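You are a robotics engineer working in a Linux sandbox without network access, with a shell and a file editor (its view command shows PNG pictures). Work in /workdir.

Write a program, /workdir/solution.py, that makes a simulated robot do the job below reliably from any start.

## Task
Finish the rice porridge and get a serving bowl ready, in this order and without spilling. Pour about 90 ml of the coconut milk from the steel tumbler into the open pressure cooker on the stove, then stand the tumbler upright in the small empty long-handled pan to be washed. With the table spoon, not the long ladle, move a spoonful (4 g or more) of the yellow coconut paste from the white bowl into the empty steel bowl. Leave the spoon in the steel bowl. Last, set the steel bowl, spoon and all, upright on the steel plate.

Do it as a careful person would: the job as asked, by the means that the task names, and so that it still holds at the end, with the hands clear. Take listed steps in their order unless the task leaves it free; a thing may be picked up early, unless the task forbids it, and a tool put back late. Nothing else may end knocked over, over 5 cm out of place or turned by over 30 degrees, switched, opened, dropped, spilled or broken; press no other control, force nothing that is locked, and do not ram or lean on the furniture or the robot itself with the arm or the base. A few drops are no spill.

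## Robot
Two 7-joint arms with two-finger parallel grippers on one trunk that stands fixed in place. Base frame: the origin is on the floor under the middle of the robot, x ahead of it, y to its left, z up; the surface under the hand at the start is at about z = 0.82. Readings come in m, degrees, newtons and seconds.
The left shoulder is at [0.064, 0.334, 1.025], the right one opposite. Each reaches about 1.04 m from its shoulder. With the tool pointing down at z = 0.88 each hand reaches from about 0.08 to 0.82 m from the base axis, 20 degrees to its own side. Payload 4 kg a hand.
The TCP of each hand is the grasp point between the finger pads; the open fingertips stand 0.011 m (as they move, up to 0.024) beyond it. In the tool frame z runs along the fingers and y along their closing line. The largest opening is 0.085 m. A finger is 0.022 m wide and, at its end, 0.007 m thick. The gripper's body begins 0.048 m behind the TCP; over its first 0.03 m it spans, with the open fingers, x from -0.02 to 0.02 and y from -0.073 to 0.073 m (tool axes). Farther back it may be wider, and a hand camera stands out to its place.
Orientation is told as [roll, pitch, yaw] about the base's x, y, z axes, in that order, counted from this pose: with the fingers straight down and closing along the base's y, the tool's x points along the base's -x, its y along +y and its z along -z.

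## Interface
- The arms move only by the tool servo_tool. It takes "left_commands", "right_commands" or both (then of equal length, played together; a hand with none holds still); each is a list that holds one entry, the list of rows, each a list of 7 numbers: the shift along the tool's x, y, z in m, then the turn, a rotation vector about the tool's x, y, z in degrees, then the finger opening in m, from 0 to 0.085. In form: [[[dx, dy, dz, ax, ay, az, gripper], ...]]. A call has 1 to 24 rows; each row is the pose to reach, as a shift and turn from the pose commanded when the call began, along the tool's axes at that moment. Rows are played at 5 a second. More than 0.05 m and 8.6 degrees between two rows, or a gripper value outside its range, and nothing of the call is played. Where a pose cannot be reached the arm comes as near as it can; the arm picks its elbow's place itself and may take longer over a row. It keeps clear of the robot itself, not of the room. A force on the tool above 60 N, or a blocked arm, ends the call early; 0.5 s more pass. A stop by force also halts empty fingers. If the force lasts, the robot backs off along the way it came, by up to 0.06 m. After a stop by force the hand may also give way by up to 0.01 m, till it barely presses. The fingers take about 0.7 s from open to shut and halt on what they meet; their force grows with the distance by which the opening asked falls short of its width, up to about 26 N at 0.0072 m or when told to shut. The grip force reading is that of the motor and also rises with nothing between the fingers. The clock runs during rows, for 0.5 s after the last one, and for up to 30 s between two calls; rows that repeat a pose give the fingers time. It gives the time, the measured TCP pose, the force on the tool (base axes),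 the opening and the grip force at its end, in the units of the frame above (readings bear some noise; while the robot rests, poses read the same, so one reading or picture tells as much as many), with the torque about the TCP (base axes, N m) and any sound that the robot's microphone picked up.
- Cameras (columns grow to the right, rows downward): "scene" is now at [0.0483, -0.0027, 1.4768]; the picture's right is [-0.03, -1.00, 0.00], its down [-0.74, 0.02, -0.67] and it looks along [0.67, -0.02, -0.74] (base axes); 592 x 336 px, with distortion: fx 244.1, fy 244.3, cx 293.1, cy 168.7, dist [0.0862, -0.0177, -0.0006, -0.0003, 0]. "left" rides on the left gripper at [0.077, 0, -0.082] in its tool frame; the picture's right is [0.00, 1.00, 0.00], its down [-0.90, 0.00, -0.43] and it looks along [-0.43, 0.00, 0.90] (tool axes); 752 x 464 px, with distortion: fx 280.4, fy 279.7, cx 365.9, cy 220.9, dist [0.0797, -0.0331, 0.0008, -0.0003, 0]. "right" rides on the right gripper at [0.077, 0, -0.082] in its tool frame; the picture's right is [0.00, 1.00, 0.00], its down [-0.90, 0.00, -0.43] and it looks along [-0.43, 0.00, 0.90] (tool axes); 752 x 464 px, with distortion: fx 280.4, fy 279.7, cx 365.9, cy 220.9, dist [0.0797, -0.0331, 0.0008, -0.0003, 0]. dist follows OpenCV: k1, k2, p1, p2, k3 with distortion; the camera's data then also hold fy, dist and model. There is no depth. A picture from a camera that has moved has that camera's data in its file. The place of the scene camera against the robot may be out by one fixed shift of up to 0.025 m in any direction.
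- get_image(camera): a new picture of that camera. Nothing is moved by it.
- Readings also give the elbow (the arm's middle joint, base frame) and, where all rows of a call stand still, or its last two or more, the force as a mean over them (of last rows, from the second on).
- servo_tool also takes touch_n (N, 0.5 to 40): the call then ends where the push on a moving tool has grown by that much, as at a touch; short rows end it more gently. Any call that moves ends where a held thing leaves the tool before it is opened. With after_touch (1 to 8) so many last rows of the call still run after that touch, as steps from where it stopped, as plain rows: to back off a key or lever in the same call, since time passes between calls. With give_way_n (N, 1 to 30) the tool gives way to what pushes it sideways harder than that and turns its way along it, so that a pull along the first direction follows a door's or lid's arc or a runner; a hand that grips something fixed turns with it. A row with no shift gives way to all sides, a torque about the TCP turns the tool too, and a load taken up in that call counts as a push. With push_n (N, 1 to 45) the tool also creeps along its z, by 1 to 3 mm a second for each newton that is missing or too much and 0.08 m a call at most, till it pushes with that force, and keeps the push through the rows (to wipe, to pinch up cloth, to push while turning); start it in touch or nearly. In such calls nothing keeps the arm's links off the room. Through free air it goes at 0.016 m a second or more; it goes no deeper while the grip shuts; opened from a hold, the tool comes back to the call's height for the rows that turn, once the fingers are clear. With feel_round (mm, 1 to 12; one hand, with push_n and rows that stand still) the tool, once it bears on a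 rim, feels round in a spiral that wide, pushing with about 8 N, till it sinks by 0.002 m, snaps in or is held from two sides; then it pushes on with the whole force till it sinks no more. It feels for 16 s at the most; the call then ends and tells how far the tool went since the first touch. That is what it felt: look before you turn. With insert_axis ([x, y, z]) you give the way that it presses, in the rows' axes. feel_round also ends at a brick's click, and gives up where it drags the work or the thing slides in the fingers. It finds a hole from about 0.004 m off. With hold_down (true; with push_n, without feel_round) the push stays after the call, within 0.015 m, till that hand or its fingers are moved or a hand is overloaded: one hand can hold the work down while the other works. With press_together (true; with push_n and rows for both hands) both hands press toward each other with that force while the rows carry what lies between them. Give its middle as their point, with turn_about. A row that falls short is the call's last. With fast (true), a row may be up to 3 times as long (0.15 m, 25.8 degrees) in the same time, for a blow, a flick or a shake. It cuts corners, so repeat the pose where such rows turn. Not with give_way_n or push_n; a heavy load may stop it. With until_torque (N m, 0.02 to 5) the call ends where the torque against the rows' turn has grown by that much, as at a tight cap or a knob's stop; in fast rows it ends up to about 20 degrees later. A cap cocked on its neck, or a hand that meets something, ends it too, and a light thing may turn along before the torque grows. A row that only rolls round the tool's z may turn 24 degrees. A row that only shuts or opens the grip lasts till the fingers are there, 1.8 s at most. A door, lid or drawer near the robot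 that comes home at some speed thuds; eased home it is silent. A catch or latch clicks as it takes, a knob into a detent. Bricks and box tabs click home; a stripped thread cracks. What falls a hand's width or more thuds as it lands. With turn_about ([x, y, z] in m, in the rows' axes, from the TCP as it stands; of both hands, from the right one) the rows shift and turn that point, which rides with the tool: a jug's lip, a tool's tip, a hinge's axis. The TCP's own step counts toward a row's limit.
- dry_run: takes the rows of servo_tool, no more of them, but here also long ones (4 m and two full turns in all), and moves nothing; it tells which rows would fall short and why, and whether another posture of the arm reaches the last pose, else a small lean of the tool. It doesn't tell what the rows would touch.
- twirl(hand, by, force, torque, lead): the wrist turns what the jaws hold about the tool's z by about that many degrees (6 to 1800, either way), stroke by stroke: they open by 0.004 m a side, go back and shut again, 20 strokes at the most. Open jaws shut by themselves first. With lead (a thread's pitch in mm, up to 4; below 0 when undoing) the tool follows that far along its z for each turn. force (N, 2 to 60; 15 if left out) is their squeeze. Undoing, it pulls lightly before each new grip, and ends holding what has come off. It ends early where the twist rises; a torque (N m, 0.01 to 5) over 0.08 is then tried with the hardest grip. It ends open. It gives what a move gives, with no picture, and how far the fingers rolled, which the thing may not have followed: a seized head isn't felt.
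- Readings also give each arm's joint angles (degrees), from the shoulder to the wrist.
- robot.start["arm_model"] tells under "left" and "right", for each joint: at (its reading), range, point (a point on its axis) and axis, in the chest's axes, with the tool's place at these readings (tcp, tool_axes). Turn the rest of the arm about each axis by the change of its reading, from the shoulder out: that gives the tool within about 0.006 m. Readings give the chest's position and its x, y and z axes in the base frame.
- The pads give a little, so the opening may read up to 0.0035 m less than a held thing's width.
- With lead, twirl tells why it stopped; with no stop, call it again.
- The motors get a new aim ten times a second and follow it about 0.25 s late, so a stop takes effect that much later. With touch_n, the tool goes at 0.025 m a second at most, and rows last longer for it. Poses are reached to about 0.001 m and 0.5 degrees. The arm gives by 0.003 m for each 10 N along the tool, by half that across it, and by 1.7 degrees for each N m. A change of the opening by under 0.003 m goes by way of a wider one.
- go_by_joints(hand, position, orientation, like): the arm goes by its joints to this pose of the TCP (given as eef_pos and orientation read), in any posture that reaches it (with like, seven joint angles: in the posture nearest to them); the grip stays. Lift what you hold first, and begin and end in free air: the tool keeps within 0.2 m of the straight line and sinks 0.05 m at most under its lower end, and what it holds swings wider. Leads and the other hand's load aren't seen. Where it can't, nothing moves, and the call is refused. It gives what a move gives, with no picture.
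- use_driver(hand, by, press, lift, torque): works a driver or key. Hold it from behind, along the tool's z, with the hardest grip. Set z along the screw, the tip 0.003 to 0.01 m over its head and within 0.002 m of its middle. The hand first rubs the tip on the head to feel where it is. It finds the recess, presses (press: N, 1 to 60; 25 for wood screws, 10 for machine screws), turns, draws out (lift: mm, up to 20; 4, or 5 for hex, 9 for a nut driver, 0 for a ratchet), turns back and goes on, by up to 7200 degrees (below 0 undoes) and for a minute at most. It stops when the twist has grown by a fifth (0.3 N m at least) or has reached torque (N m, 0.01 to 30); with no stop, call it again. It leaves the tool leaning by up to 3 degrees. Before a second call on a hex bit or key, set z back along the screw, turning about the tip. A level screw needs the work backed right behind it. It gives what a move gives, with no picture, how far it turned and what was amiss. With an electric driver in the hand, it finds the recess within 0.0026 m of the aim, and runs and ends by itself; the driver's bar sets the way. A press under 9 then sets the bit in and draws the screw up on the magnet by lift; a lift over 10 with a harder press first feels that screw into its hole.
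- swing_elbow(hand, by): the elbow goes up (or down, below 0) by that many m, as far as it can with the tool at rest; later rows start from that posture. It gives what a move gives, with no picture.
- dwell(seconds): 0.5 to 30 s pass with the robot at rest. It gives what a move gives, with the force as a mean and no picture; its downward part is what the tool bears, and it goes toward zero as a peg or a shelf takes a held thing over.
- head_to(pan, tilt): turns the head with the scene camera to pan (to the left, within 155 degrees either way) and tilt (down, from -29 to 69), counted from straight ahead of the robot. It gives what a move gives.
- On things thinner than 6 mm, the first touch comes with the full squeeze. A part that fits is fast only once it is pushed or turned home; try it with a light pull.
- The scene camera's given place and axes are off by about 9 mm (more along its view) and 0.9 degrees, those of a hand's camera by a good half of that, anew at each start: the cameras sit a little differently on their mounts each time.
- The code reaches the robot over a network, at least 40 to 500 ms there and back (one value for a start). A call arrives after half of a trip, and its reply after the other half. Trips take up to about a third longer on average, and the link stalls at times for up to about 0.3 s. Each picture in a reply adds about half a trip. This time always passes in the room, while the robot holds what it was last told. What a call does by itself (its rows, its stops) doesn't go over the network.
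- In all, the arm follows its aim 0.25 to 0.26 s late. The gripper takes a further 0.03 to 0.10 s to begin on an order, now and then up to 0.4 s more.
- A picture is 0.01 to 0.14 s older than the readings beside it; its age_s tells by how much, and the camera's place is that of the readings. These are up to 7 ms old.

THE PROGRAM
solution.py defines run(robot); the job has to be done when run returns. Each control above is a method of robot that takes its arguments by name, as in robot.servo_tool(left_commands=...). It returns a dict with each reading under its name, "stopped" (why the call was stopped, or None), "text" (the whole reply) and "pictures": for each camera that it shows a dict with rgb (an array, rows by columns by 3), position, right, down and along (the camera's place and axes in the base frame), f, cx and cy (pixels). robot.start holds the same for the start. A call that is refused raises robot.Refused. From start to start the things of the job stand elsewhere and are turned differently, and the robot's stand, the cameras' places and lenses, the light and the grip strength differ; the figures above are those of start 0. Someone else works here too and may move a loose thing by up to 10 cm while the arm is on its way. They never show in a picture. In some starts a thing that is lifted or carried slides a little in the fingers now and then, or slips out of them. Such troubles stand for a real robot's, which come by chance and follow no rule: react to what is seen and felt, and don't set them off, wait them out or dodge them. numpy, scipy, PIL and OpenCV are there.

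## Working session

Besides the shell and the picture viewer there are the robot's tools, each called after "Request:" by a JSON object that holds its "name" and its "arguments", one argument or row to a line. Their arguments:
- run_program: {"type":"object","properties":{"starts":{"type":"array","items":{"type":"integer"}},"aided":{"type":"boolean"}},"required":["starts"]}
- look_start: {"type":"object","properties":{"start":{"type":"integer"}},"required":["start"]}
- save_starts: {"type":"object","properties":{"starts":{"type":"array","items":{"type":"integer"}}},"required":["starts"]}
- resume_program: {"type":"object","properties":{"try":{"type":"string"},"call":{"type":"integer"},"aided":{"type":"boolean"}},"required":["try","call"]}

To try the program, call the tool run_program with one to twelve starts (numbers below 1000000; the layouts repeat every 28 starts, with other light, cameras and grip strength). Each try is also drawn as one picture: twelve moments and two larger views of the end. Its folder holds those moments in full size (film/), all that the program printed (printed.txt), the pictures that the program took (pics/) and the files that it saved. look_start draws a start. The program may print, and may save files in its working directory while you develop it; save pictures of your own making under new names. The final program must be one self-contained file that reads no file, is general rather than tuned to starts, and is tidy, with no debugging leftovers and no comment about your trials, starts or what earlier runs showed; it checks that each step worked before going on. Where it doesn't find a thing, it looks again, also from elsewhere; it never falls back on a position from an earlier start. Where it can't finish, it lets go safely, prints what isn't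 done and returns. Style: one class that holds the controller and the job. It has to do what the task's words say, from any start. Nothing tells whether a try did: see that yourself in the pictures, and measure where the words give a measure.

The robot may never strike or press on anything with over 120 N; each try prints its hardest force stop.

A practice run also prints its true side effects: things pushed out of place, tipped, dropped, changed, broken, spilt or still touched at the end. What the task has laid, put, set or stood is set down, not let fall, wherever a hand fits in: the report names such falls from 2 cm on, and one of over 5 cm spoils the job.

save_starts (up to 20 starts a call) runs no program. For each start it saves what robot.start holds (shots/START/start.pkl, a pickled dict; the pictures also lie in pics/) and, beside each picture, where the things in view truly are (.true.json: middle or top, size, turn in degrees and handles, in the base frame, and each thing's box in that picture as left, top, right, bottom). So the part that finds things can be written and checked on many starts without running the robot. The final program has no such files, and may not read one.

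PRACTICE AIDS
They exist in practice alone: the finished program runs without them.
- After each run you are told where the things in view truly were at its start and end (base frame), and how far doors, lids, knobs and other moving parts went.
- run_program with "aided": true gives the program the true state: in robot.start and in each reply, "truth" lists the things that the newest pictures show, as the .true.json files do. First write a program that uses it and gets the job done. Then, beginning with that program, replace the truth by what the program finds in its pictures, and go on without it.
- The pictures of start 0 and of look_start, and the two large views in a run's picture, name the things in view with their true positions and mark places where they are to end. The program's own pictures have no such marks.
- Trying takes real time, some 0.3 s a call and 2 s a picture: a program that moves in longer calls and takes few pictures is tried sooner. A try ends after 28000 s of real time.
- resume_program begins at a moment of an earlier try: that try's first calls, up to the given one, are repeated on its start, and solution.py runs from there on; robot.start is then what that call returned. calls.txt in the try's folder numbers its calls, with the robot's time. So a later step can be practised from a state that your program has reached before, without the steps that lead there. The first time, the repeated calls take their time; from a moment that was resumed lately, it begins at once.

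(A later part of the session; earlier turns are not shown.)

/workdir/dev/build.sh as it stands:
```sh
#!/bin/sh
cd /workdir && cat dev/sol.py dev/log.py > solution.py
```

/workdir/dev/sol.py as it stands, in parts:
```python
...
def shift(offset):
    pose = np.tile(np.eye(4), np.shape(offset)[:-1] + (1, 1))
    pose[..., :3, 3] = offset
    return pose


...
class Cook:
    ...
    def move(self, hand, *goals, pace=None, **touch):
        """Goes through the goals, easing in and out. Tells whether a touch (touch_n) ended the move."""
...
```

Request:
{"name": "run_program", "arguments": {
  "starts": [16,9,5],
  "aided": true
}}

```text
start 16: the program crashed; ended at 102 s after 41 calls; force stops 0; side effects: none; picture: runs/018_start16/film.png
truly, at the start (base frame, m): tumbler of coconut milk middle [0.629, -0.083, 0.866], turned -116.0 degrees; pressure cooker middle [0.893, -0.042, 1.003], turned -90.0 degrees; milk pan middle [0.619, -0.522, 0.869], turned -125.0 degrees; spoon middle [0.387, 0.114, 0.829], turned 86.0 degrees; white bowl of coconut paste middle [0.59, 0.05, 0.85], turned -90.0 degrees; steel bowl middle [0.52, 0.442, 0.845], turned 166.0 degrees; steel plate top [0.403, -0.158, 0.821], turned 89.0 degrees; steel plate middle [0.403, -0.158, 0.83], turned 89.0 degrees
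truly, at the end (base frame, m): tumbler of coconut milk middle [0.629, -0.083, 0.866], turned -116.0 degrees; pressure cooker middle [0.893, -0.042, 1.003], turned -90.0 degrees; milk pan middle [0.619, -0.522, 0.869], turned -125.0 degrees; spoon middle [0.384, 0.11, 0.829], turned 85.0 degrees; white bowl of coconut paste middle [0.59, 0.05, 0.85], turned -90.0 degrees; steel bowl middle [0.52, 0.442, 0.845], turned 166.0 degrees; steel plate top [0.403, -0.158, 0.821], turned 89.0 degrees; steel plate middle [0.403, -0.158, 0.83], turned 89.0 degrees; ladle middle [0.418, -0.727, 0.825], turned -89.0 degrees; left burner knob middle [0.766, -0.08, 0.873], turned to 0.0 degrees (shut 0.0, open 180.0); onion middle [0.53, -0.98, 0.859], turned -90.0 degrees; right burner knob middle [0.766, -0.391, 0.873], turned to 0.0 degrees (shut 0.0, open 180.0); left pot cupboard door middle [0.364, 0.218, 0.47], turned to 0.0 degrees (shut 0.0, open 108.0); right pot cupboard door middle [0.364, -0.091, 0.47], turned to 0.0 degrees (shut 0.0, open 108.0)
truly, parts that move: top left drawer unit drawer slides from 0 (shut) to 475 (open) mm: 0 at the start, 0 to 0 on the way, 0 at the end; right burner knob turns from 0 (shut) to 180 (open) degrees: 0 at the start, 0 to 0 on the way, 0 at the end; lighter button slides from 0 (shut) to 14 (open) mm: -0 at the start, -0 to -0 on the way, -0 at the end; left burner knob turns from 0 (shut) to 180 (open) degrees: 0 at the start, 0 to 0 on the way, 0 at the end; left pot cupboard door turns from 0 (shut) to 108 (open) degrees: 0 at the start, 0 to 0 on the way, 0 at the end; right pot cupboard door turns from 0 (shut) to 108 (open) degrees: 0 at the start, 0 to 0 on the way, 0 at the end
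Traceback (most recent call last):
  File "solution.py", line 1049, in run
    c.pick_up('spoon')
    ~~~~~~~~~^^^^^^^^^
  File "solution.py", line 748, in pick_up
    self.move(hand, shift(0.04 * Z) @ tool, pace=0.25)
    ~~~~~~~~~^^^^^^^^^^^^^^^^^^^^^^^^^^^^^^^^^^^^^^^^^
  File "solution.py", line 417, in move
    self.check_grip(hand)
    ~~~~~~~~~~~~~~~^^^^^^
  File "solution.py", line 431, in check_grip
    raise RuntimeError(f"the {name} has slipped out of the fingers")
RuntimeError: the spoon has slipped out of the fingers

start 9: the program ran to its end; ended at 212 s after 98 calls; force stops 0; side effects: none; picture: runs/018_start9/film.png
truly, at the start (base frame, m): tumbler of coconut milk middle [0.512, -0.047, 0.866], turned -5.0 degrees; pressure cooker middle [0.843, 0.058, 1.003], turned -90.0 degrees; milk pan middle [0.587, -0.305, 0.869], turned -90.0 degrees; spoon middle [0.386, 0.061, 0.829], turned 106.0 degrees; white bowl of coconut paste middle [0.472, 0.26, 0.85], turned 117.0 degrees; steel bowl middle [0.464, 0.491, 0.845], turned -127.0 degrees; steel plate top [0.382, -0.284, 0.821], turned -97.0 degrees; steel plate middle [0.382, -0.284, 0.83], turned -97.0 degrees; ladle middle [0.368, -0.627, 0.825], turned -89.0 degrees; right burner knob middle [0.716, -0.291, 0.873], turned to 0.0 degrees (shut 0.0, open 180.0)
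truly, at the end (base frame, m): tumbler of coconut milk middle [0.512, -0.047, 0.866], turned -5.0 degrees; pressure cooker middle [0.843, 0.058, 1.003], turned -90.0 degrees; milk pan middle [0.587, -0.305, 0.869], turned -90.0 degrees; spoon middle [0.473, 0.434, 0.867], turned 100.0 degrees; white bowl of coconut paste middle [0.472, 0.26, 0.85], turned 117.0 degrees; steel bowl middle [0.464, 0.491, 0.845], turned -127.0 degrees; steel plate top [0.382, -0.284, 0.821], turned -97.0 degrees; ladle middle [0.368, -0.627, 0.825], turned -89.0 degrees; onion middle [0.48, -0.88, 0.859], turned -90.0 degrees; pressure weight middle [0.785, 0.265, 0.837], turned -90.0 degrees; garlic bulb middle [0.51, -0.95, 0.846], turned -50.0 degrees; ginger root middle [0.41, -0.94, 0.834], turned -10.0 degrees
truly, parts that move: right burner knob turns from 0 (shut) to 180 (open) degrees: 0 at the start, 0 to 0 on the way, 0 at the end; top left drawer unit drawer slides from 0 (shut) to 475 (open) mm: 0 at the start, 0 to 0 on the way, 0 at the end; left burner knob turns from 0 (shut) to 180 (open) degrees: 0 at the start, 0 to 0 on the way, 0 at the end; lighter button slides from 0 (shut) to 14 (open) mm: -0 at the start, -0 to -0 on the way, -0 at the end; right pot cupboard door turns from 0 (shut) to 108 (open) degrees: 0 at the start, 0 to 0 on the way, 0 at the end
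Moved about 15 g of coconut paste.

start 5: the program ran to its end; ended at 232 s after 100 calls; force stops 0; side effects: none; picture: runs/018_start5/film.png
truly, at the start (base frame, m): tumbler of coconut milk middle [0.703, -0.044, 0.866], turned 103.0 degrees; pressure cooker middle [0.893, 0.008, 1.003], turned -90.0 degrees; milk pan middle [0.625, -0.553, 0.869], turned -73.0 degrees; spoon middle [0.398, 0.228, 0.829], turned 110.0 degrees; white bowl of coconut paste middle [0.591, 0.112, 0.85], turned 3.0 degrees; steel bowl middle [0.555, 0.305, 0.845], turned -175.0 degrees; steel plate top [0.517, -0.1, 0.821], turned 75.0 degrees; steel plate middle [0.517, -0.1, 0.83], turned 75.0 degrees; ladle middle [0.418, -0.677, 0.825], turned -89.0 degrees
truly, at the end (base frame, m): tumbler of coconut milk middle [0.703, -0.044, 0.866], turned 103.0 degrees; pressure cooker middle [0.893, 0.008, 1.003], turned -90.0 degrees; milk pan middle [0.625, -0.553, 0.869], turned -73.0 degrees; spoon middle [0.536, 0.358, 0.866], turned -70.0 degrees; white bowl of coconut paste middle [0.591, 0.112, 0.85], turned 3.0 degrees; steel bowl middle [0.555, 0.305, 0.845], turned -174.0 degrees; steel plate top [0.517, -0.1, 0.821], turned 75.0 degrees; ladle middle [0.418, -0.677, 0.825], turned -89.0 degrees; onion middle [0.53, -0.93, 0.859], turned -90.0 degrees; pressure weight middle [0.835, 0.215, 0.837], turned -90.0 degrees; garlic bulb middle [0.56, -1.0, 0.846], turned -50.0 degrees
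truly, parts that move: top left drawer unit drawer slides from 0 (shut) to 475 (open) mm: 0 at the start, 0 to 0 on the way, 0 at the end; left burner knob turns from 0 (shut) to 180 (open) degrees: 0 at the start, 0 to 0 on the way, 0 at the end; right burner knob turns from 0 (shut) to 180 (open) degrees: 0 at the start, 0 to 0 on the way, 0 at the end; lighter button slides from 0 (shut) to 14 (open) mm: -0 at the start, -0 to -0 on the way, -0 at the end; left pot cupboard door turns from 0 (shut) to 108 (open) degrees: 0 at the start, 0 to 0 on the way, 0 at the end; right pot cupboard door turns from 0 (shut) to 108 (open) degrees: 0 at the start, 0 to 0 on the way, 0 at the end
Moved about 14 g of coconut paste.
```

```bash
cd /workdir; cat runs/018_start9/log.txt | cut -c1-170 | tail -n 48; echo; grep -v ' pic ' runs/018_start5/log.txt | cut -c1-170 | tail -n 36
```

```text
86 go way near 0.0
91 at spoon heading 107 pitch 20 near 0.0 [59.7, 36.7, 22.6, 69.2, -2.2, 93.3, -146.3]
92 pic 8 left call 33
   spot spoon 1 0.015 True 0.65 [0.386 0.061] 106 err [-0.073  0.23 ] yaw 106
96 pic 9 left call 36
   spot spoon 1 0.015 True 0.62 [0.387 0.061] 106 err [ 0.849 -0.248] yaw 106
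101 stop stopped in row 7 (left hand): the force on the tool changed by as much [[0.3979, 0.0212, 0.8463], [-0.4, 0.4, 0.2], 0.0239]
106 pic 10 left call 43
   grip spoon [-0.862 -0.483 -0.554] [ 0.     0.875 -0.   ] w 0.0110  err [ 1.516 -0.507  0.135] tilt 0/1
106 go way near 0.0
112 at white bowl heading 70 pitch 21 near 0.0 [50.1, 25.0, 19.7, 101.9, 13.9, 59.8, -109.0]
113 pic 11 left call 47
   grip spoon [ 0.183 -0.617 -0.156] [-0.    0.25  0.  ] w 0.0110  err [ 1.472 -0.908  0.223] tilt 1/1
   spot white bowl 1 0.015 True 0.82 [0.473 0.258] 0 err [ 0.97 -2.2 ] yaw 117
117 == move_paste call 50
120 pic 12 left call 53
120 go way near 0.0
122 at spoon heading 60 pitch 30 near 0.0 [59.7, 36.1, 18.0, 72.6, 18.6, 80.9, -108.5]
123 pic 13 left call 57
127 pic 14 left call 60
   spot spoon 2 0.13 False 0.25 [0.477 0.188] 120 err [  2.111 -17.043] yaw 84
   laid white bowl 2 True 0.40 yaw 84 true 84 31 err [ 0.877 -4.35  -0.12 ]
127 go way near 0.0
133 at spoon heading 84 pitch 5 near 0.4 [34.6, 18.9, 28.0, 87.6, -4.2, 76.2, -90.8]
141 pic 15 left call 68
   grip spoon [ 2.325 -0.167  1.989] [-0.    -2.875  0.   ] w 0.0108  err [ 1.48  -2.463 -0.103] tilt 31/28
141 go way near 5.1
155 at white bowl heading 60 pitch 33 near 0.0 [64.8, 25.8, 26.2, 107.7, 25.5, 58.4, -115.8]
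157 pic 16 left call 72
   grip spoon [ 2.378 -0.567 -1.16 ] [ 0.     1.625 -0.   ] w 0.0108  err [ 1.526 -0.619 -2.251] tilt 3/2
   spot white bowl 1 0.015 True 0.81 [0.473 0.258] 0 err [ 0.94 -2.24] yaw 117
171 go way near 0.2
179 at steel bowl heading 110 pitch 35 near 0.0 [38.3, 41.9, 47.2, 90.9, 4.1, 68.7, -108.7]
180 pic 17 left call 80
   grip spoon [ 0.195  0.767 -0.191] [-0.    0.25 -0.  ] w 0.0108  err [ 0.464  0.826 -2.107] tilt 3/0
   spot steel bowl 1 0.015 True 0.80 [0.465 0.488] 0 err [ 1.41 -3.24] yaw -127
194 pic 18 left call 85
   grip spoon [-1.216 -0.     0.578] [ 0.   -0.75  0.  ] w 0.0108  err [ 0.806 -0.313 -1.005] tilt 2/0
   paste 15.0
194 == leave_spoon call 85
194 go way near 0.0
197 at steel bowl heading 100 pitch 34 near 0.0 [42.1, 37.5, 46.4, 98.8, 8.6, 60.9, -105.4]
198 pic 19 left call 89
   grip spoon [ 0.293 -0.367 -0.279] [-0.     0.375  0.   ] w 0.0108  err [ 1.295  0.325 -1.373] tilt 2/0
   spot steel bowl 1 0.015 True 0.81 [0.465 0.488] 0 err [ 1.29 -3.08] yaw -127
209 pic 20 left call 95
212 pic 21 left call 98
   laid steel bowl 2 True 0.44 yaw 100 true 100 27 err [  3.429 -11.089   0.675]

   spot spoon 8 None True 0.61 [0.398 0.23 ] 112 err [0.127 1.838] yaw 110
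90 go way near 0.0
94 at spoon heading 112 pitch 36 near 0.0 [63.4, 40.8, 49.8, 80.5, -1.6, 94.5, -126.7]
   spot spoon 1 0.015 True 0.68 [0.398 0.23 ] 110 err [0.016 1.656] yaw 110
   spot spoon 1 0.015 True 0.65 [0.398 0.231] 111 err [0.141 3.031] yaw 110
105 stop stopped in row 6 (left hand): the force on the tool changed by as much [[0.4131, 0.1927, 0.8458], [-0.2, -0.9, 0.4], 0.024]
   grip spoon [-0.692 -0.567  0.606] [ 0. -1. -0.] w 0.0103  err [ 0.29   1.618 -0.027] tilt 1/1
110 go way near 0.0
120 at white bowl heading 10 pitch 35 near 0.0 [71.3, 23.4, 33.8, 115.9, 34.6, 26.0, -81.1]
   grip spoon [-1.448  0.633 -0.365] [ 0.     0.625 -0.   ] w 0.0103  err [0.911 0.2   0.639] tilt 2/1
   spot white bowl 1 0.015 True 0.83 [0.59  0.112] 0 err [-0.52  0.1 ] yaw 3
127 == move_paste call 51
130 go way near 0.0
136 at spoon heading -80 pitch 30 near 0.0 [-18.9, 10.0, -12.5, 111.3, -32.4, 61.1, 103.5]
   spot spoon 2 0.13 False 0.31 [ 0.636 -0.023] -10 err [ 101.935 -113.855] yaw 10
   laid white bowl 2 True 0.47 yaw 9 true 10 33 err [-1.296  0.507 -0.562]
141 go way near 0.0
148 at spoon heading 10 pitch 3 near 0.2 [31.7, 35.0, 16.2, 60.4, -8.8, 82.8, -27.1]
   grip spoon [ 0.109 -0.15   1.685] [-0.  -2.5 -0. ] w 0.0104  err [-0.263 -0.704  0.944] tilt 33/31
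158 go way near 4.5
175 at white bowl heading -50 pitch 33 near 0.0 [4.3, 20.3, 1.2, 114.6, -51.2, 31.4, 87.7]
   grip spoon [ 1.494 -0.7   -1.155] [0.   1.75 0.  ] w 0.0104  err [-0.37  -1.409 -0.402] tilt 4/2
   spot white bowl 1 0.015 True 0.82 [0.59  0.112] 0 err [-1.26  0.37] yaw 3
192 go way near 0.1
196 at steel bowl heading -70 pitch 35 near 0.0 [-35.0, 32.7, -8.9, 97.4, -35.2, 60.9, 117.7]
   grip spoon [-0.065 -0.267  1.575] [ 0.   -2.25 -0.  ] w 0.0104  err [-1.222 -1.377  0.155] tilt 4/3
   spot steel bowl 1 0.015 True 0.75 [0.553 0.306] 0 err [-2.31  0.93] yaw -175
   grip spoon [ 0.047  0.05  -0.257] [0.    0.375 0.   ] w 0.0104  err [-1.224 -1.177 -0.542] tilt 4/1
   paste 13.9
212 == leave_spoon call 87
212 go way near 0.0
216 at steel bowl heading -70 pitch 33 near 0.0 [-34.2, 31.6, -9.1, 97.7, -33.2, 59.7, 115.6]
   grip spoon [-0.298 -0.2    0.259] [-0.    -0.375 -0.   ] w 0.0104  err [-0.72  -0.34  -0.024] tilt 4/0
   spot steel bowl 1 0.015 True 0.74 [0.553 0.307] 0 err [-1.69  1.98] yaw -175
223 stop stopped in row 8 (left hand): the force on the tool changed by as much [[0.5228, 0.3922, 0.8967], [0.4, 0.0, 0.1], 0.0104]
   laid steel bowl 2 True 0.35 yaw -70 true -70 27 err [-4.533  9.946  2.899]
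```

View /workdir/runs/018_start5/film.png

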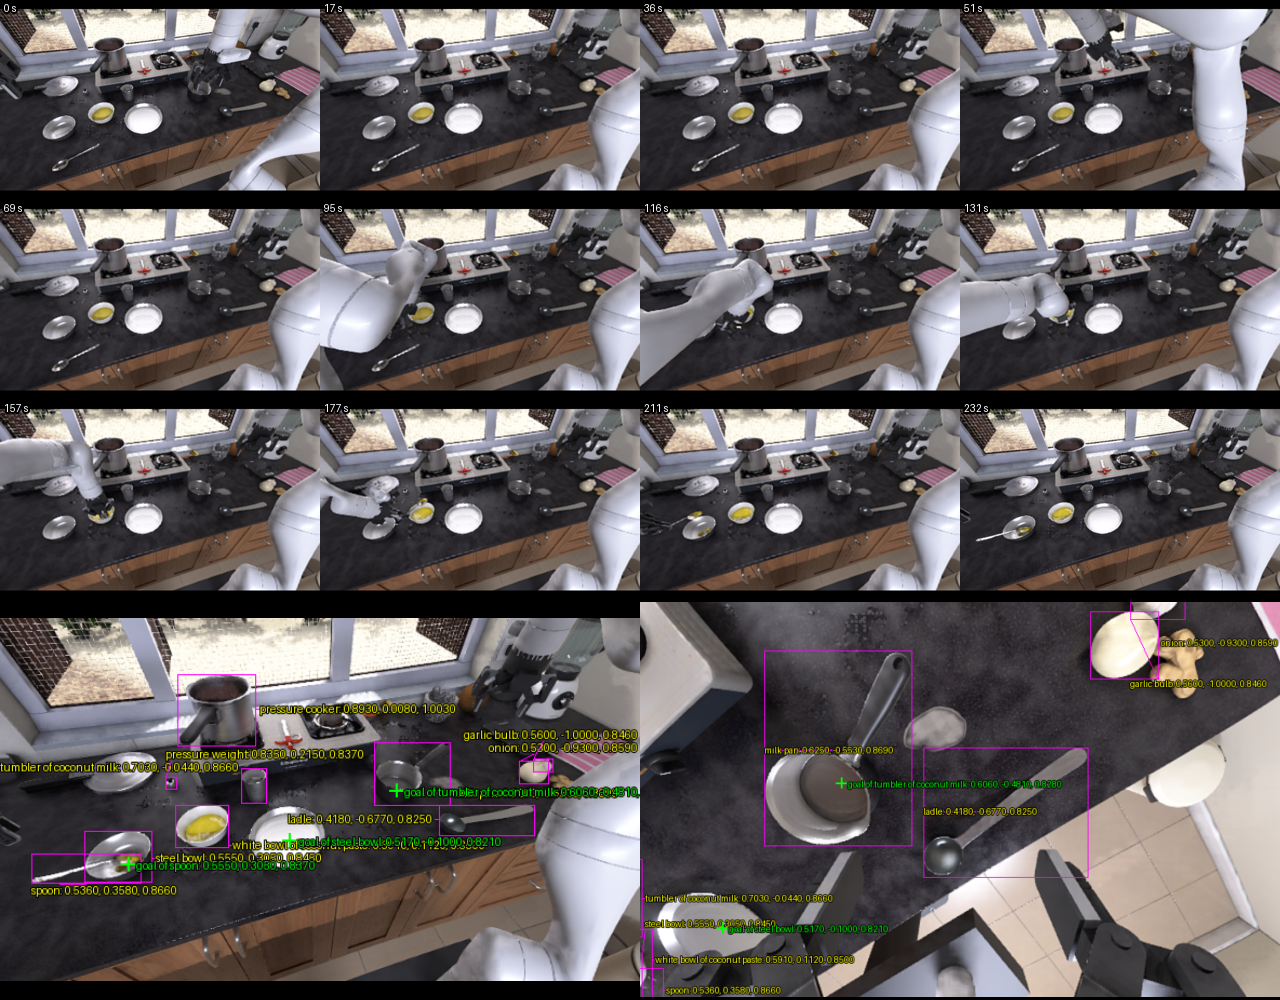

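```bash
cd /workdir; for r in 015_start35 014_start8 015_start16; do echo "# $r"; grep -v ' pic ' runs/$r/log.txt | grep -B4 -A6 -E 'TROUBLE' | cut -c1-190; done; grep -l 'tumbler has slipped' runs/*/log.txt; grep -l 'spoon has slipped' runs/*/log.txt; grep -l 'bowl has slipped' runs/*/log.txt;  grep -l 'twisted' runs/*/log.txt; ls runs/015_start35
```

```text
# 015_start35
   grip tumbler [-0.416 -1.7   -1.5  ] [-0.    -0.116 -0.   ] w 0.0655 milk 151.2 err [-0.835 -0.966 -0.858] tilt 0/0
   grip tumbler [-0.873 -0.075  0.004] [-0.     0.549  0.   ] w 0.0655 milk 151.2 err [-1.166 -0.791 -1.757] tilt 0/0
109 go way near 0.2
114 stop stopped in row 10 (right hand): the held thing left the tool; the comm [[0.6662, -0.2462, 1.0673], [-1.1, -0.4, 0.9], 0.0001]
114 TROUBLE the tumbler has slipped out of the fingers call 45 [(0.0853, [-36.5, 28.9, -4.4, 55.6, 2.6, 85.6, -1.9]), (0.0001, [1.2, 21.4, -28.5, 103.4, 80.7, 41.7, -98.2])]
114 == back_off call 45
114 == pour_milk call 46
116 go way near 0.0
118 at tumbler heading -16 pitch 53 near 0.4 [13.2, 22.4, -29.2, 126.3, 97.9, 50.7, -134.4]
   spot tumbler 1 0.015 True 0.48 [ 0.687 -0.231] 0 err [-1.392 -1.845] yaw -127
   spot tumbler 1 0.015 True 0.67 [ 0.688 -0.231] 0 err [ 0.068 -1.505] yaw -127
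--
217 at spoon heading 71 pitch 20 near 0.0 [45.2, 29.9, -30.0, 83.7, 25.9, 87.7, -149.4]
   spot spoon 1 0.015 True 0.66 [0.321 0.033] 71 err [ 1.953 -0.156] yaw 70
   spot spoon 1 0.015 True 0.62 [0.321 0.033] 71 err [1.973 0.35 ] yaw 70
227 stop stopped in row 6 (left hand): the force on the tool changed by as much [[0.3066, -0.0049, 0.8461], [0.3, 0.2, 0.9], 0.0238]
232 TROUBLE the spoon has slipped out of the fingers call 105 [(0.0002, [47.0, 37.5, -26.7, 93.1, 29.7, 72.0, -155.7]), (0.0799, [-36.7, 28.8, -4.9, 55.7, 2.8, 85.5, -2.1])]
232 == back_off call 105
235 == move_paste call 107
236 go way near 0.0
238 at spoon heading 70 pitch 28 near 0.0 [51.7, 34.2, -26.8, 79.4, 29.4, 94.5, -152.1]
   spot spoon 1 0.015 True 0.64 [0.321 0.02 ] 70 err [ 1.768 -1.123] yaw 70
   spot spoon 1 0.015 True 0.66 [0.32 0.02] 71 err [ 1.118 -1.189] yaw 70
# 014_start8
   dry_run says no: heading 43 [-0.2, 61.7, -45.1, 67.7, -15.2, 33.0, 75.7] right hand would fall short: row 20, 21, 22, 23, 24 (row 20: joint 4 at its end (1 is at the shoulder); short by 0
   dry_run says no: heading 43 [-0.2, 61.7, -45.1, 67.7, -15.2, 33.0, 75.7] right hand would fall short: row 20, 21, 22, 23, 24 (row 20: joint 4 at its end (1 is at the shoulder); short by 0
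115 go way near 3.3
121 stop stopped in row 8 (right hand): the held thing left the tool; the comma [[0.6702, 0.1172, 1.0549], [0.8, 0.4, 1.3], 0.0002]
121 TROUBLE the tumbler has slipped out of the fingers call 53 [(0.0852, [-36.5, 28.8, -4.3, 55.6, 2.4, 85.7, -2.1]), (0.0002, [2.2, 51.6, -42.8, 59.1, -15.1, 45.8, 65.3])]
121 == back_off call 53
123 == pour_milk call 54
125 go way near 1.6
129 at tumbler heading 70 pitch 53 near 0.0 [-17.7, 48.8, -51.9, 91.7, -19.9, 21.4, 75.6]
   spot tumbler 1 0.015 False 0.33 [0.688 0.116] 0 err [-6.213 -1.218] yaw -23
134 go way near 0.0
# 015_start16
195 stop stopped in row 6 (left hand): the force on the tool changed by as much [[0.3845, 0.074, 0.846], [-0.2, -0.1, 1.4], 0.0241]
   grip spoon [-1.535 -0.567  0.907] [ 0.  -1.5 -0. ] w 0.0099  err [ 1.277 -0.667  0.381] tilt 0/2
201 go way near 0.0
205 stop stopped in row 8 (left hand): the held thing left the tool; the comman [[0.3896, 0.0734, 0.9812], [-0.5, 0.0, 0.0], 0.0002]
205 TROUBLE the spoon has slipped out of the fingers call 90 [(0.0002, [66.8, 36.4, 20.4, 79.9, 14.9, 89.2, -132.8]), (0.0769, [-35.8, 28.6, -2.8, 55.9, 1.6, 85.3, -1.7])]
205 == back_off call 90
206 == move_paste call 91
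207 go way near 0.0
209 at spoon heading 82 pitch 36 near 0.0 [66.9, 36.1, 20.6, 77.9, 15.2, 91.7, -132.0]
   spot spoon 1 0.015 True 0.73 [0.397 0.109] 81 err [2.552 0.91 ] yaw 82
   spot spoon 1 0.015 True 0.69 [0.396 0.11 ] 81 err [2.435 1.975] yaw 82
--
225 stop stopped in row 6 (left hand): the force on the tool changed by as much [[0.3908, 0.07, 0.8457], [-0.2, -0.1, 0.7], 0.024]
   grip spoon [-1.625 -0.917 -0.   ] [0. 0. 0.] w 0.0102  err [ 0.676  0.492 -0.991] tilt 4/0
230 go way near 0.0
239 stop stopped in row 14 (left hand): the held thing left the tool; the comma [[0.5123, 0.0494, 0.9599], [0.2, -0.6, -0.2], 0.0001]
239 TROUBLE the spoon has slipped out of the fingers call 114 [(0.0001, [54.8, 21.3, 11.5, 110.1, 45.0, 29.9, -81.1]), (0.0769, [-35.8, 28.6, -2.8, 55.9, 1.6, 85.3, -1.6])]
239 == back_off call 114
240 == move_paste call 115
242 TROUBLE there is no free way for the left hand call 116 [(0.0238, [54.8, 21.3, 11.6, 110.1, 45.0, 29.9, -81.1]), (0.0769, [-35.8, 28.6, -2.8, 55.9, 1.6, 85.3, -1.6])]
242 == back_off call 116
242 == move_paste call 116
242 TROUBLE there is no free way for the left hand call 117 [(0.0238, [54.8, 21.3, 11.6, 110.1, 45.0, 29.9, -81.1]), (0.0769, [-35.8, 28.6, -2.8, 55.9, 1.6, 85.3, -1.6])]
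242 == back_off call 117
242 == let_go call 117
242 go way near 0.0
247 at None heading -60 pitch 20 near 0.0 [-62.7, 24.7, -59.6, 76.7, 2.9, 81.8, 66.9]
251 go way near 0.0
254 at None heading -90 pitch 20 near 0.0 [28.1, 19.2, 38.8, 76.3, 8.0, 85.4, -81.8]
runs/014_start8/log.txt
runs/015_start35/log.txt
runs/015_start16/log.txt
runs/015_start35/log.txt
calls.txt
film
film.png
log.txt
pics
pics.pkl
printed.txt
solution.py
```

```bash
cd /workdir; python3 - <<'P'
s=open('dev/sol.py').read()
def rep(a,b):
    global s
    assert s.count(a)==1,(a,s.count(a)); s=s.replace(a,b)
rep('''        self.move(hand, shift(0.04 * Z) @ tool, pace=0.25)
''','''        self.move(hand, shift((0.075 if leaning else 0.04) * Z) @ tool, pace=0.25)
''')
open('dev/sol.py','w').write(s)
P
cp dev/sol.py dev/sol_v3.py; dev/build.sh; tail -5 solution.py
```

```text
        _log('%.0f'%s.readings['time'],'==',action.__name__,'call',getattr(s,'n',0)); return super().attempt(f)
def run(robot):
    c=Dev(robot)
    try: c.work()
    finally: pickle.dump(_P,open('pics.pkl','wb'))
```

Request:
{"name": "run_program", "arguments": {
  "starts": [16,36,37,38,39,40,41,42],
  "aided": true
}}

```text
start 16: the program ran to its end; ended at 532 s after 337 calls; force stops 0; side effects: ladle was pushed out of place; picture: runs/019_start16/film.png
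truly, at the start (base frame, m): tumbler of coconut milk middle [0.629, -0.083, 0.866], turned -116.0 degrees; pressure cooker middle [0.893, -0.042, 1.003], turned -90.0 degrees; milk pan middle [0.619, -0.522, 0.869], turned -125.0 degrees; spoon middle [0.387, 0.114, 0.829], turned 86.0 degrees; white bowl of coconut paste middle [0.59, 0.05, 0.85], turned -90.0 degrees; steel bowl middle [0.52, 0.442, 0.845], turned 166.0 degrees; steel plate top [0.403, -0.158, 0.821], turned 89.0 degrees; steel plate middle [0.403, -0.158, 0.83], turned 89.0 degrees
truly, at the end (base frame, m): tumbler of coconut milk middle [0.62, -0.083, 0.866], turned 166.0 degrees; pressure cooker middle [0.893, -0.042, 1.003], turned -90.0 degrees; milk pan middle [0.619, -0.522, 0.869], turned -125.0 degrees; spoon middle [0.387, 0.114, 0.829], turned 86.0 degrees; white bowl of coconut paste middle [0.59, 0.05, 0.85], turned -90.0 degrees; steel bowl middle [0.52, 0.442, 0.845], turned 166.0 degrees; steel plate top [0.403, -0.158, 0.821], turned 88.0 degrees; ladle middle [0.409, -0.608, 0.825], turned -66.0 degrees; top left drawer unit drawer middle [0.564, 0.687, 0.708], slid to 0.0 (shut 0.0, open 0.475); onion middle [0.53, -0.98, 0.859], turned -90.0 degrees; right burner knob middle [0.766, -0.391, 0.873], turned to 0.0 degrees (shut 0.0, open 180.0)
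truly, parts that move: top left drawer unit drawer slides from 0 (shut) to 475 (open) mm: 0 at the start, 0 to 0 on the way, 0 at the end; right burner knob turns from 0 (shut) to 180 (open) degrees: 0 at the start, 0 to 0 on the way, 0 at the end; lighter button slides from 0 (shut) to 14 (open) mm: -0 at the start, -0 to -0 on the way, -0 at the end; left burner knob turns from 0 (shut) to 180 (open) degrees: 0 at the start, 0 to 0 on the way, 0 at the end; left store cupboard door turns from 0 (shut) to 108 (open) degrees: 0 at the start, 0 to 0 on the way, 0 at the end; right store cupboard door turns from 0 (shut) to 108 (open) degrees: 0 at the start, 0 to 0 on the way, 0 at the end
Poured 92 ml of coconut milk.
Trouble: the pan is not where it was seen.
Trouble: the pan is not where it was seen.
Trouble: the pan is not where it was seen.
Trouble: the pan is not where it was seen.
Trouble: the pan is not where it was seen.
Trouble: there is no free way for the right hand.
Not done: stand the tumbler in the pan; move a spoonful of paste into the steel bowl; leave the spoon in the steel bowl; set the steel bowl on the plate.

start 36: the program ran to its end; ended at 336 s after 147 calls; force stops 0; side effects: none; picture: runs/019_start36/film.png
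truly, at the start (base frame, m): tumbler of coconut milk middle [0.67, 0.119, 0.866], turned -32.0 degrees; pressure cooker middle [0.893, 0.058, 1.003], turned -90.0 degrees; milk pan middle [0.554, -0.327, 0.869], turned 163.0 degrees; spoon middle [0.499, 0.102, 0.829], turned 23.0 degrees; white bowl of coconut paste middle [0.577, 0.326, 0.85], turned -77.0 degrees; steel bowl middle [0.509, 0.508, 0.845], turned -26.0 degrees; steel plate top [0.45, -0.09, 0.821], turned -90.0 degrees; ladle middle [0.418, -0.627, 0.825], turned -89.0 degrees; steel plate middle [0.45, -0.09, 0.83], turned -90.0 degrees
truly, at the end (base frame, m): tumbler of coconut milk middle [0.624, -0.352, 0.871], turned -40.0 degrees; pressure cooker middle [0.893, 0.058, 1.003], turned -90.0 degrees; milk pan middle [0.554, -0.327, 0.869], turned 163.0 degrees; spoon middle [0.416, -0.049, 0.87], turned -49.0 degrees; white bowl of coconut paste middle [0.577, 0.326, 0.85], turned -77.0 degrees; steel bowl middle [0.451, -0.09, 0.849], turned -153.0 degrees; steel plate top [0.45, -0.09, 0.821], turned -90.0 degrees; ladle middle [0.418, -0.627, 0.825], turned -89.0 degrees; onion middle [0.53, -0.88, 0.859], turned -90.0 degrees; garlic bulb middle [0.56, -0.95, 0.846], turned -50.0 degrees; ginger root middle [0.46, -0.94, 0.834], turned -10.0 degrees; top left drawer unit drawer middle [0.564, 0.787, 0.708], slid to 0.0 (shut 0.0, open 0.475)
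truly, parts that move: top left drawer unit drawer slides from 0 (shut) to 475 (open) mm: 0 at the start, 0 to 0 on the way, 0 at the end; left burner knob turns from 0 (shut) to 180 (open) degrees: 0 at the start, 0 to 0 on the way, 0 at the end; right burner knob turns from 0 (shut) to 180 (open) degrees: 0 at the start, 0 to 0 on the way, 0 at the end; lighter button slides from 0 (shut) to 14 (open) mm: -0 at the start, -0 to -0 on the way, -0 at the end; gas cock turns from 0 (shut) to 90 (open) degrees: 90 at the start, 90 to 90 on the way, 90 at the end; right pot cupboard door turns from 0 (shut) to 108 (open) degrees: 0 at the start, 0 to 0 on the way, 0 at the end; second left drawer unit drawer slides from 0 (shut) to 475 (open) mm: 0 at the start, 0 to 0 on the way, 0 at the end
Poured 91 ml of coconut milk.
Moved about 12 g of coconut paste.
The job is done.

start 37: the program ran to its end; ended at 354 s after 157 calls; force stops 0; side effects: none; picture: runs/019_start37/film.png
truly, at the start (base frame, m): tumbler of coconut milk middle [0.512, -0.047, 0.866], turned -5.0 degrees; pressure cooker middle [0.843, 0.058, 1.003], turned -90.0 degrees; milk pan middle [0.587, -0.305, 0.869], turned -90.0 degrees; spoon middle [0.386, 0.061, 0.829], turned 106.0 degrees; white bowl of coconut paste middle [0.472, 0.26, 0.85], turned 117.0 degrees; steel bowl middle [0.464, 0.491, 0.845], turned -127.0 degrees; steel plate top [0.382, -0.284, 0.821], turned -97.0 degrees; steel plate middle [0.382, -0.284, 0.83], turned -97.0 degrees; ladle middle [0.368, -0.627, 0.825], turned -89.0 degrees; right burner knob middle [0.716, -0.291, 0.873], turned to 0.0 degrees (shut 0.0, open 180.0)
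truly, at the end (base frame, m): tumbler of coconut milk middle [0.593, -0.232, 0.871], turned -134.0 degrees; pressure cooker middle [0.843, 0.058, 1.003], turned -90.0 degrees; milk pan middle [0.587, -0.305, 0.869], turned -90.0 degrees; spoon middle [0.329, -0.277, 0.869], turned -9.0 degrees; white bowl of coconut paste middle [0.472, 0.26, 0.85], turned 117.0 degrees; steel bowl middle [0.383, -0.285, 0.849], turned 111.0 degrees; steel plate top [0.382, -0.284, 0.821], turned -97.0 degrees; ladle middle [0.368, -0.627, 0.825], turned -89.0 degrees; onion middle [0.48, -0.88, 0.859], turned -90.0 degrees; garlic bulb middle [0.51, -0.95, 0.846], turned -50.0 degrees; ginger root middle [0.41, -0.94, 0.834], turned -10.0 degrees; top left drawer unit drawer middle [0.514, 0.787, 0.708], slid to 0.0 (shut 0.0, open 0.475)
truly, parts that move: right burner knob turns from 0 (shut) to 180 (open) degrees: 0 at the start, 0 to 0 on the way, 0 at the end; top left drawer unit drawer slides from 0 (shut) to 475 (open) mm: 0 at the start, 0 to 0 on the way, 0 at the end; left burner knob turns from 0 (shut) to 180 (open) degrees: 0 at the start, 0 to 0 on the way, 0 at the end; lighter button slides from 0 (shut) to 14 (open) mm: -0 at the start, -0 to -0 on the way, -0 at the end; right pot cupboard door turns from 0 (shut) to 108 (open) degrees: 0 at the start, 0 to 0 on the way, 0 at the end; left pot cupboard door turns from 0 (shut) to 108 (open) degrees: 0 at the start, 0 to 0 on the way, 0 at the end; left store cupboard door turns from 0 (shut) to 108 (open) degrees: 0 at the start, 0 to 0 on the way, 0 at the end
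Poured 90 ml of coconut milk.
Moved about 14 g of coconut paste.
The job is done.

start 38: the program ran to its end; ended at 328 s after 149 calls; force stops 0; side effects: none; picture: runs/019_start38/film.png
truly, at the start (base frame, m): tumbler of coconut milk middle [0.695, 0.021, 0.866], turned -100.0 degrees; pressure cooker middle [0.893, -0.042, 1.003], turned -90.0 degrees; milk pan middle [0.499, -0.421, 0.869], turned -166.0 degrees; spoon middle [0.35, 0.249, 0.829], turned 80.0 degrees; white bowl of coconut paste middle [0.393, 0.003, 0.85], turned -175.0 degrees; steel bowl middle [0.571, 0.25, 0.845], turned 119.0 degrees; steel plate top [0.45, -0.19, 0.821], turned -90.0 degrees; steel plate middle [0.45, -0.19, 0.83], turned -90.0 degrees
truly, at the end (base frame, m): tumbler of coconut milk middle [0.574, -0.408, 0.871], turned 172.0 degrees; pressure cooker middle [0.893, -0.042, 1.003], turned -90.0 degrees; milk pan middle [0.499, -0.421, 0.869], turned -166.0 degrees; spoon middle [0.494, -0.161, 0.87], turned -146.0 degrees; white bowl of coconut paste middle [0.393, 0.003, 0.85], turned -175.0 degrees; steel bowl middle [0.449, -0.19, 0.849], turned 54.0 degrees; steel plate top [0.45, -0.19, 0.821], turned -90.0 degrees; ladle middle [0.418, -0.727, 0.825], turned -89.0 degrees; top left drawer unit drawer middle [0.564, 0.687, 0.708], slid to 0.0 (shut 0.0, open 0.475); onion middle [0.53, -0.98, 0.859], turned -90.0 degrees; right burner knob middle [0.766, -0.391, 0.873], turned to 0.0 degrees (shut 0.0, open 180.0)
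truly, parts that move: top left drawer unit drawer slides from 0 (shut) to 475 (open) mm: 0 at the start, 0 to 0 on the way, 0 at the end; right burner knob turns from 0 (shut) to 180 (open) degrees: 0 at the start, 0 to 0 on the way, 0 at the end; lighter button slides from 0 (shut) to 14 (open) mm: -0 at the start, -0 to -0 on the way, -0 at the end; left burner knob turns from 0 (shut) to 180 (open) degrees: 0 at the start, 0 to 0 on the way, 0 at the end; left pot cupboard door turns from 0 (shut) to 108 (open) degrees: 0 at the start, 0 to 0 on the way, 0 at the end; right pot cupboard door turns from 0 (shut) to 108 (open) degrees: 0 at the start, 0 to 0 on the way, 0 at the end
Poured 90 ml of coconut milk.
Moved about 19 g of coconut paste.
The job is done.

start 39: the program ran to its end; ended at 317 s after 147 calls; force stops 0; side effects: none; picture: runs/019_start39/film.png
truly, at the start (base frame, m): tumbler of coconut milk middle [0.571, -0.172, 0.866], turned 51.0 degrees; pressure cooker middle [0.843, 0.008, 1.003], turned -90.0 degrees; milk pan middle [0.563, -0.426, 0.869], turned 84.0 degrees; spoon middle [0.352, 0.257, 0.829], turned -110.0 degrees; white bowl of coconut paste middle [0.526, 0.128, 0.85], turned -18.0 degrees; steel bowl middle [0.513, 0.326, 0.845], turned 24.0 degrees; steel plate top [0.368, -0.099, 0.821], turned 7.0 degrees; right burner knob middle [0.716, -0.341, 0.873], turned to 0.0 degrees (shut 0.0, open 180.0); lighter button middle [0.767, -0.182, 0.916], slid to -0.0 (shut 0.0, open 0.014); steel plate middle [0.368, -0.099, 0.83], turned 7.0 degrees; gas lighter middle [0.855, -0.189, 0.915], turned -94.0 degrees; ladle middle [0.368, -0.677, 0.825], turned -89.0 degrees
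truly, at the end (base frame, m): tumbler of coconut milk middle [0.552, -0.499, 0.871], turned 106.0 degrees; pressure cooker middle [0.843, 0.008, 1.003], turned -90.0 degrees; milk pan middle [0.563, -0.426, 0.869], turned 84.0 degrees; spoon middle [0.42, -0.08, 0.871], turned -160.0 degrees; white bowl of coconut paste middle [0.526, 0.128, 0.85], turned -18.0 degrees; steel bowl middle [0.367, -0.098, 0.849], turned -55.0 degrees; steel plate top [0.368, -0.099, 0.821], turned 7.0 degrees; ladle middle [0.368, -0.677, 0.825], turned -89.0 degrees; onion middle [0.48, -0.93, 0.859], turned -90.0 degrees; right burner knob middle [0.716, -0.341, 0.873], turned to 0.0 degrees (shut 0.0, open 180.0); garlic bulb middle [0.51, -1.0, 0.846], turned -50.0 degrees
truly, parts that move: right burner knob turns from 0 (shut) to 180 (open) degrees: 0 at the start, 0 to 0 on the way, 0 at the end; lighter button slides from 0 (shut) to 14 (open) mm: -0 at the start, -0 to -0 on the way, -0 at the end; top left drawer unit drawer slides from 0 (shut) to 475 (open) mm: 0 at the start, 0 to 0 on the way, 0 at the end; left burner knob turns from 0 (shut) to 180 (open) degrees: 0 at the start, 0 to 0 on the way, 0 at the end; gas cock turns from 0 (shut) to 90 (open) degrees: 90 at the start, 90 to 90 on the way, 90 at the end; left pot cupboard door turns from 0 (shut) to 108 (open) degrees: 0 at the start, 0 to 0 on the way, 0 at the end; right pot cupboard door turns from 0 (shut) to 108 (open) degrees: 0 at the start, 0 to 0 on the way, 0 at the end
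Poured 92 ml of coconut milk.
Moved about 15 g of coconut paste.
The job is done.

start 40: the program ran to its end; ended at 329 s after 195 calls; force stops 0; side effects: none; picture: runs/019_start40/film.png
truly, at the start (base frame, m): tumbler of coconut milk middle [0.564, 0.015, 0.866], turned -176.0 degrees; pressure cooker middle [0.893, 0.058, 1.003], turned -90.0 degrees; milk pan middle [0.57, -0.497, 0.869], turned -98.0 degrees; spoon middle [0.397, 0.313, 0.829], turned -150.0 degrees; white bowl of coconut paste middle [0.441, 0.049, 0.85], turned -3.0 degrees; steel bowl middle [0.524, 0.515, 0.845], turned -40.0 degrees; steel plate top [0.425, -0.158, 0.821], turned 102.0 degrees; steel plate middle [0.425, -0.158, 0.83], turned 102.0 degrees; ladle middle [0.418, -0.627, 0.825], turned -89.0 degrees
truly, at the end (base frame, m): tumbler of coconut milk middle [0.589, -0.421, 0.871], turned 17.0 degrees; pressure cooker middle [0.893, 0.058, 1.003], turned -90.0 degrees; milk pan middle [0.57, -0.497, 0.869], turned -98.0 degrees; spoon middle [0.472, -0.133, 0.87], turned -146.0 degrees; white bowl of coconut paste middle [0.441, 0.049, 0.85], turned -3.0 degrees; steel bowl middle [0.428, -0.163, 0.849], turned -135.0 degrees; steel plate top [0.425, -0.158, 0.821], turned 102.0 degrees; ladle middle [0.418, -0.627, 0.825], turned -89.0 degrees; onion middle [0.53, -0.88, 0.859], turned -90.0 degrees; garlic bulb middle [0.56, -0.95, 0.846], turned -50.0 degrees; ginger root middle [0.46, -0.94, 0.834], turned -10.0 degrees; top left drawer unit drawer middle [0.564, 0.787, 0.708], slid to 0.0 (shut 0.0, open 0.475)
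truly, parts that move: top left drawer unit drawer slides from 0 (shut) to 475 (open) mm: 0 at the start, 0 to 0 on the way, 0 at the end; left burner knob turns from 0 (shut) to 180 (open) degrees: 0 at the start, 0 to 0 on the way, 0 at the end; right burner knob turns from 0 (shut) to 180 (open) degrees: 0 at the start, 0 to 0 on the way, 0 at the end; lighter button slides from 0 (shut) to 14 (open) mm: -0 at the start, -0 to -0 on the way, -0 at the end; left pot cupboard door turns from 0 (shut) to 108 (open) degrees: 0 at the start, 0 to 0 on the way, 0 at the end; second left drawer unit drawer slides from 0 (shut) to 475 (open) mm: 0 at the start, 0 to 0 on the way, 0 at the end; right pot cupboard door turns from 0 (shut) to 108 (open) degrees: 0 at the start, 0 to 0 on the way, 0 at the end
Trouble: there is no free way for the right hand.
Trouble: there is no free way for the right hand.
Poured 89 ml of coconut milk.
Moved about 12 g of coconut paste.
The job is done.

start 41: the program ran to its end; ended at 303 s after 148 calls; force stops 0; side effects: none; picture: runs/019_start41/film.png
truly, at the start (base frame, m): tumbler of coconut milk middle [0.579, -0.185, 0.866], turned 95.0 degrees; pressure cooker middle [0.843, -0.042, 1.003], turned -90.0 degrees; milk pan middle [0.519, -0.425, 0.869], turned 168.0 degrees; spoon middle [0.322, 0.162, 0.829], turned -105.0 degrees; white bowl of coconut paste middle [0.54, 0.05, 0.85], turned -90.0 degrees; steel bowl middle [0.399, 0.436, 0.845], turned 156.0 degrees; steel plate top [0.377, -0.156, 0.821], turned -10.0 degrees; steel plate middle [0.377, -0.156, 0.83], turned -10.0 degrees; right burner knob middle [0.716, -0.391, 0.873], turned to 0.0 degrees (shut 0.0, open 180.0)
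truly, at the end (base frame, m): tumbler of coconut milk middle [0.589, -0.441, 0.871], turned 91.0 degrees; pressure cooker middle [0.843, -0.042, 1.003], turned -90.0 degrees; milk pan middle [0.519, -0.425, 0.869], turned 168.0 degrees; spoon middle [0.353, -0.111, 0.87], turned -60.0 degrees; white bowl of coconut paste middle [0.54, 0.05, 0.85], turned -90.0 degrees; steel bowl middle [0.379, -0.158, 0.849], turned 145.0 degrees; steel plate top [0.377, -0.156, 0.821], turned -10.0 degrees; ladle middle [0.368, -0.727, 0.825], turned -89.0 degrees; right burner knob middle [0.716, -0.391, 0.873], turned to 0.0 degrees (shut 0.0, open 180.0); top left drawer unit drawer middle [0.514, 0.687, 0.708], slid to 0.0 (shut 0.0, open 0.475); onion middle [0.48, -0.98, 0.859], turned -90.0 degrees
truly, parts that move: right burner knob turns from 0 (shut) to 180 (open) degrees: 0 at the start, 0 to 0 on the way, 0 at the end; top left drawer unit drawer slides from 0 (shut) to 475 (open) mm: 0 at the start, 0 to 0 on the way, 0 at the end; left burner knob turns from 0 (shut) to 180 (open) degrees: 0 at the start, 0 to 0 on the way, 0 at the end; lighter button slides from 0 (shut) to 14 (open) mm: -0 at the start, -0 to -0 on the way, -0 at the end; gas cock turns from 0 (shut) to 90 (open) degrees: 90 at the start, 90 to 90 on the way, 90 at the end; left pot cupboard door turns from 0 (shut) to 108 (open) degrees: 0 at the start, 0 to 0 on the way, 0 at the end; second left drawer unit drawer slides from 0 (shut) to 475 (open) mm: 0 at the start, 0 to 0 on the way, 0 at the end; right pot cupboard door turns from 0 (shut) to 108 (open) degrees: 0 at the start, 0 to 0 on the way, 0 at the end
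Poured 96 ml of coconut milk.
Moved about 8 g of coconut paste.
The job is done.

start 42: the program ran to its end; ended at 324 s after 148 calls; force stops 0; side effects: none; picture: runs/019_start42/film.png
truly, at the start (base frame, m): tumbler of coconut milk middle [0.645, -0.105, 0.866], turned -35.0 degrees; pressure cooker middle [0.893, 0.008, 1.003], turned -90.0 degrees; milk pan middle [0.661, -0.456, 0.869], turned -84.0 degrees; spoon middle [0.373, 0.051, 0.829], turned -99.0 degrees; white bowl of coconut paste middle [0.544, 0.281, 0.85], turned -97.0 degrees; steel bowl middle [0.567, 0.501, 0.845], turned 56.0 degrees; steel plate top [0.421, -0.228, 0.821], turned -77.0 degrees; steel plate middle [0.421, -0.228, 0.83], turned -77.0 degrees; ladle middle [0.418, -0.677, 0.825], turned -89.0 degrees
truly, at the end (base frame, m): tumbler of coconut milk middle [0.659, -0.381, 0.871], turned -148.0 degrees; pressure cooker middle [0.893, 0.008, 1.003], turned -90.0 degrees; milk pan middle [0.661, -0.456, 0.869], turned -84.0 degrees; spoon middle [0.469, -0.204, 0.869], turned -156.0 degrees; white bowl of coconut paste middle [0.544, 0.281, 0.85], turned -97.0 degrees; steel bowl middle [0.421, -0.227, 0.849], turned -40.0 degrees; steel plate top [0.421, -0.228, 0.821], turned -77.0 degrees; ladle middle [0.418, -0.677, 0.825], turned -89.0 degrees; onion middle [0.53, -0.93, 0.859], turned -90.0 degrees; top left drawer unit drawer middle [0.564, 0.737, 0.708], slid to 0.0 (shut 0.0, open 0.475); garlic bulb middle [0.56, -1.0, 0.846], turned -50.0 degrees
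truly, parts that move: top left drawer unit drawer slides from 0 (shut) to 475 (open) mm: 0 at the start, 0 to 0 on the way, 0 at the end; left burner knob turns from 0 (shut) to 180 (open) degrees: 0 at the start, 0 to 0 on the way, 0 at the end; right burner knob turns from 0 (shut) to 180 (open) degrees: 0 at the start, 0 to 0 on the way, 0 at the end; lighter button slides from 0 (shut) to 14 (open) mm: -0 at the start, -0 to -0 on the way, -0 at the end; right pot cupboard door turns from 0 (shut) to 108 (open) degrees: 0 at the start, 0 to 0 on the way, 0 at the end; left pot cupboard door turns from 0 (shut) to 108 (open) degrees: 0 at the start, 0 to 0 on the way, 0 at the end; second left drawer unit drawer slides from 0 (shut) to 475 (open) mm: 0 at the start, 0 to 0 on the way, 0 at the end; left store cupboard door turns from 0 (shut) to 108 (open) degrees: 0 at the start, 0 to 0 on the way, 0 at the end
Poured 91 ml of coconut milk.
Moved about 12 g of coconut paste.
The job is done.
```

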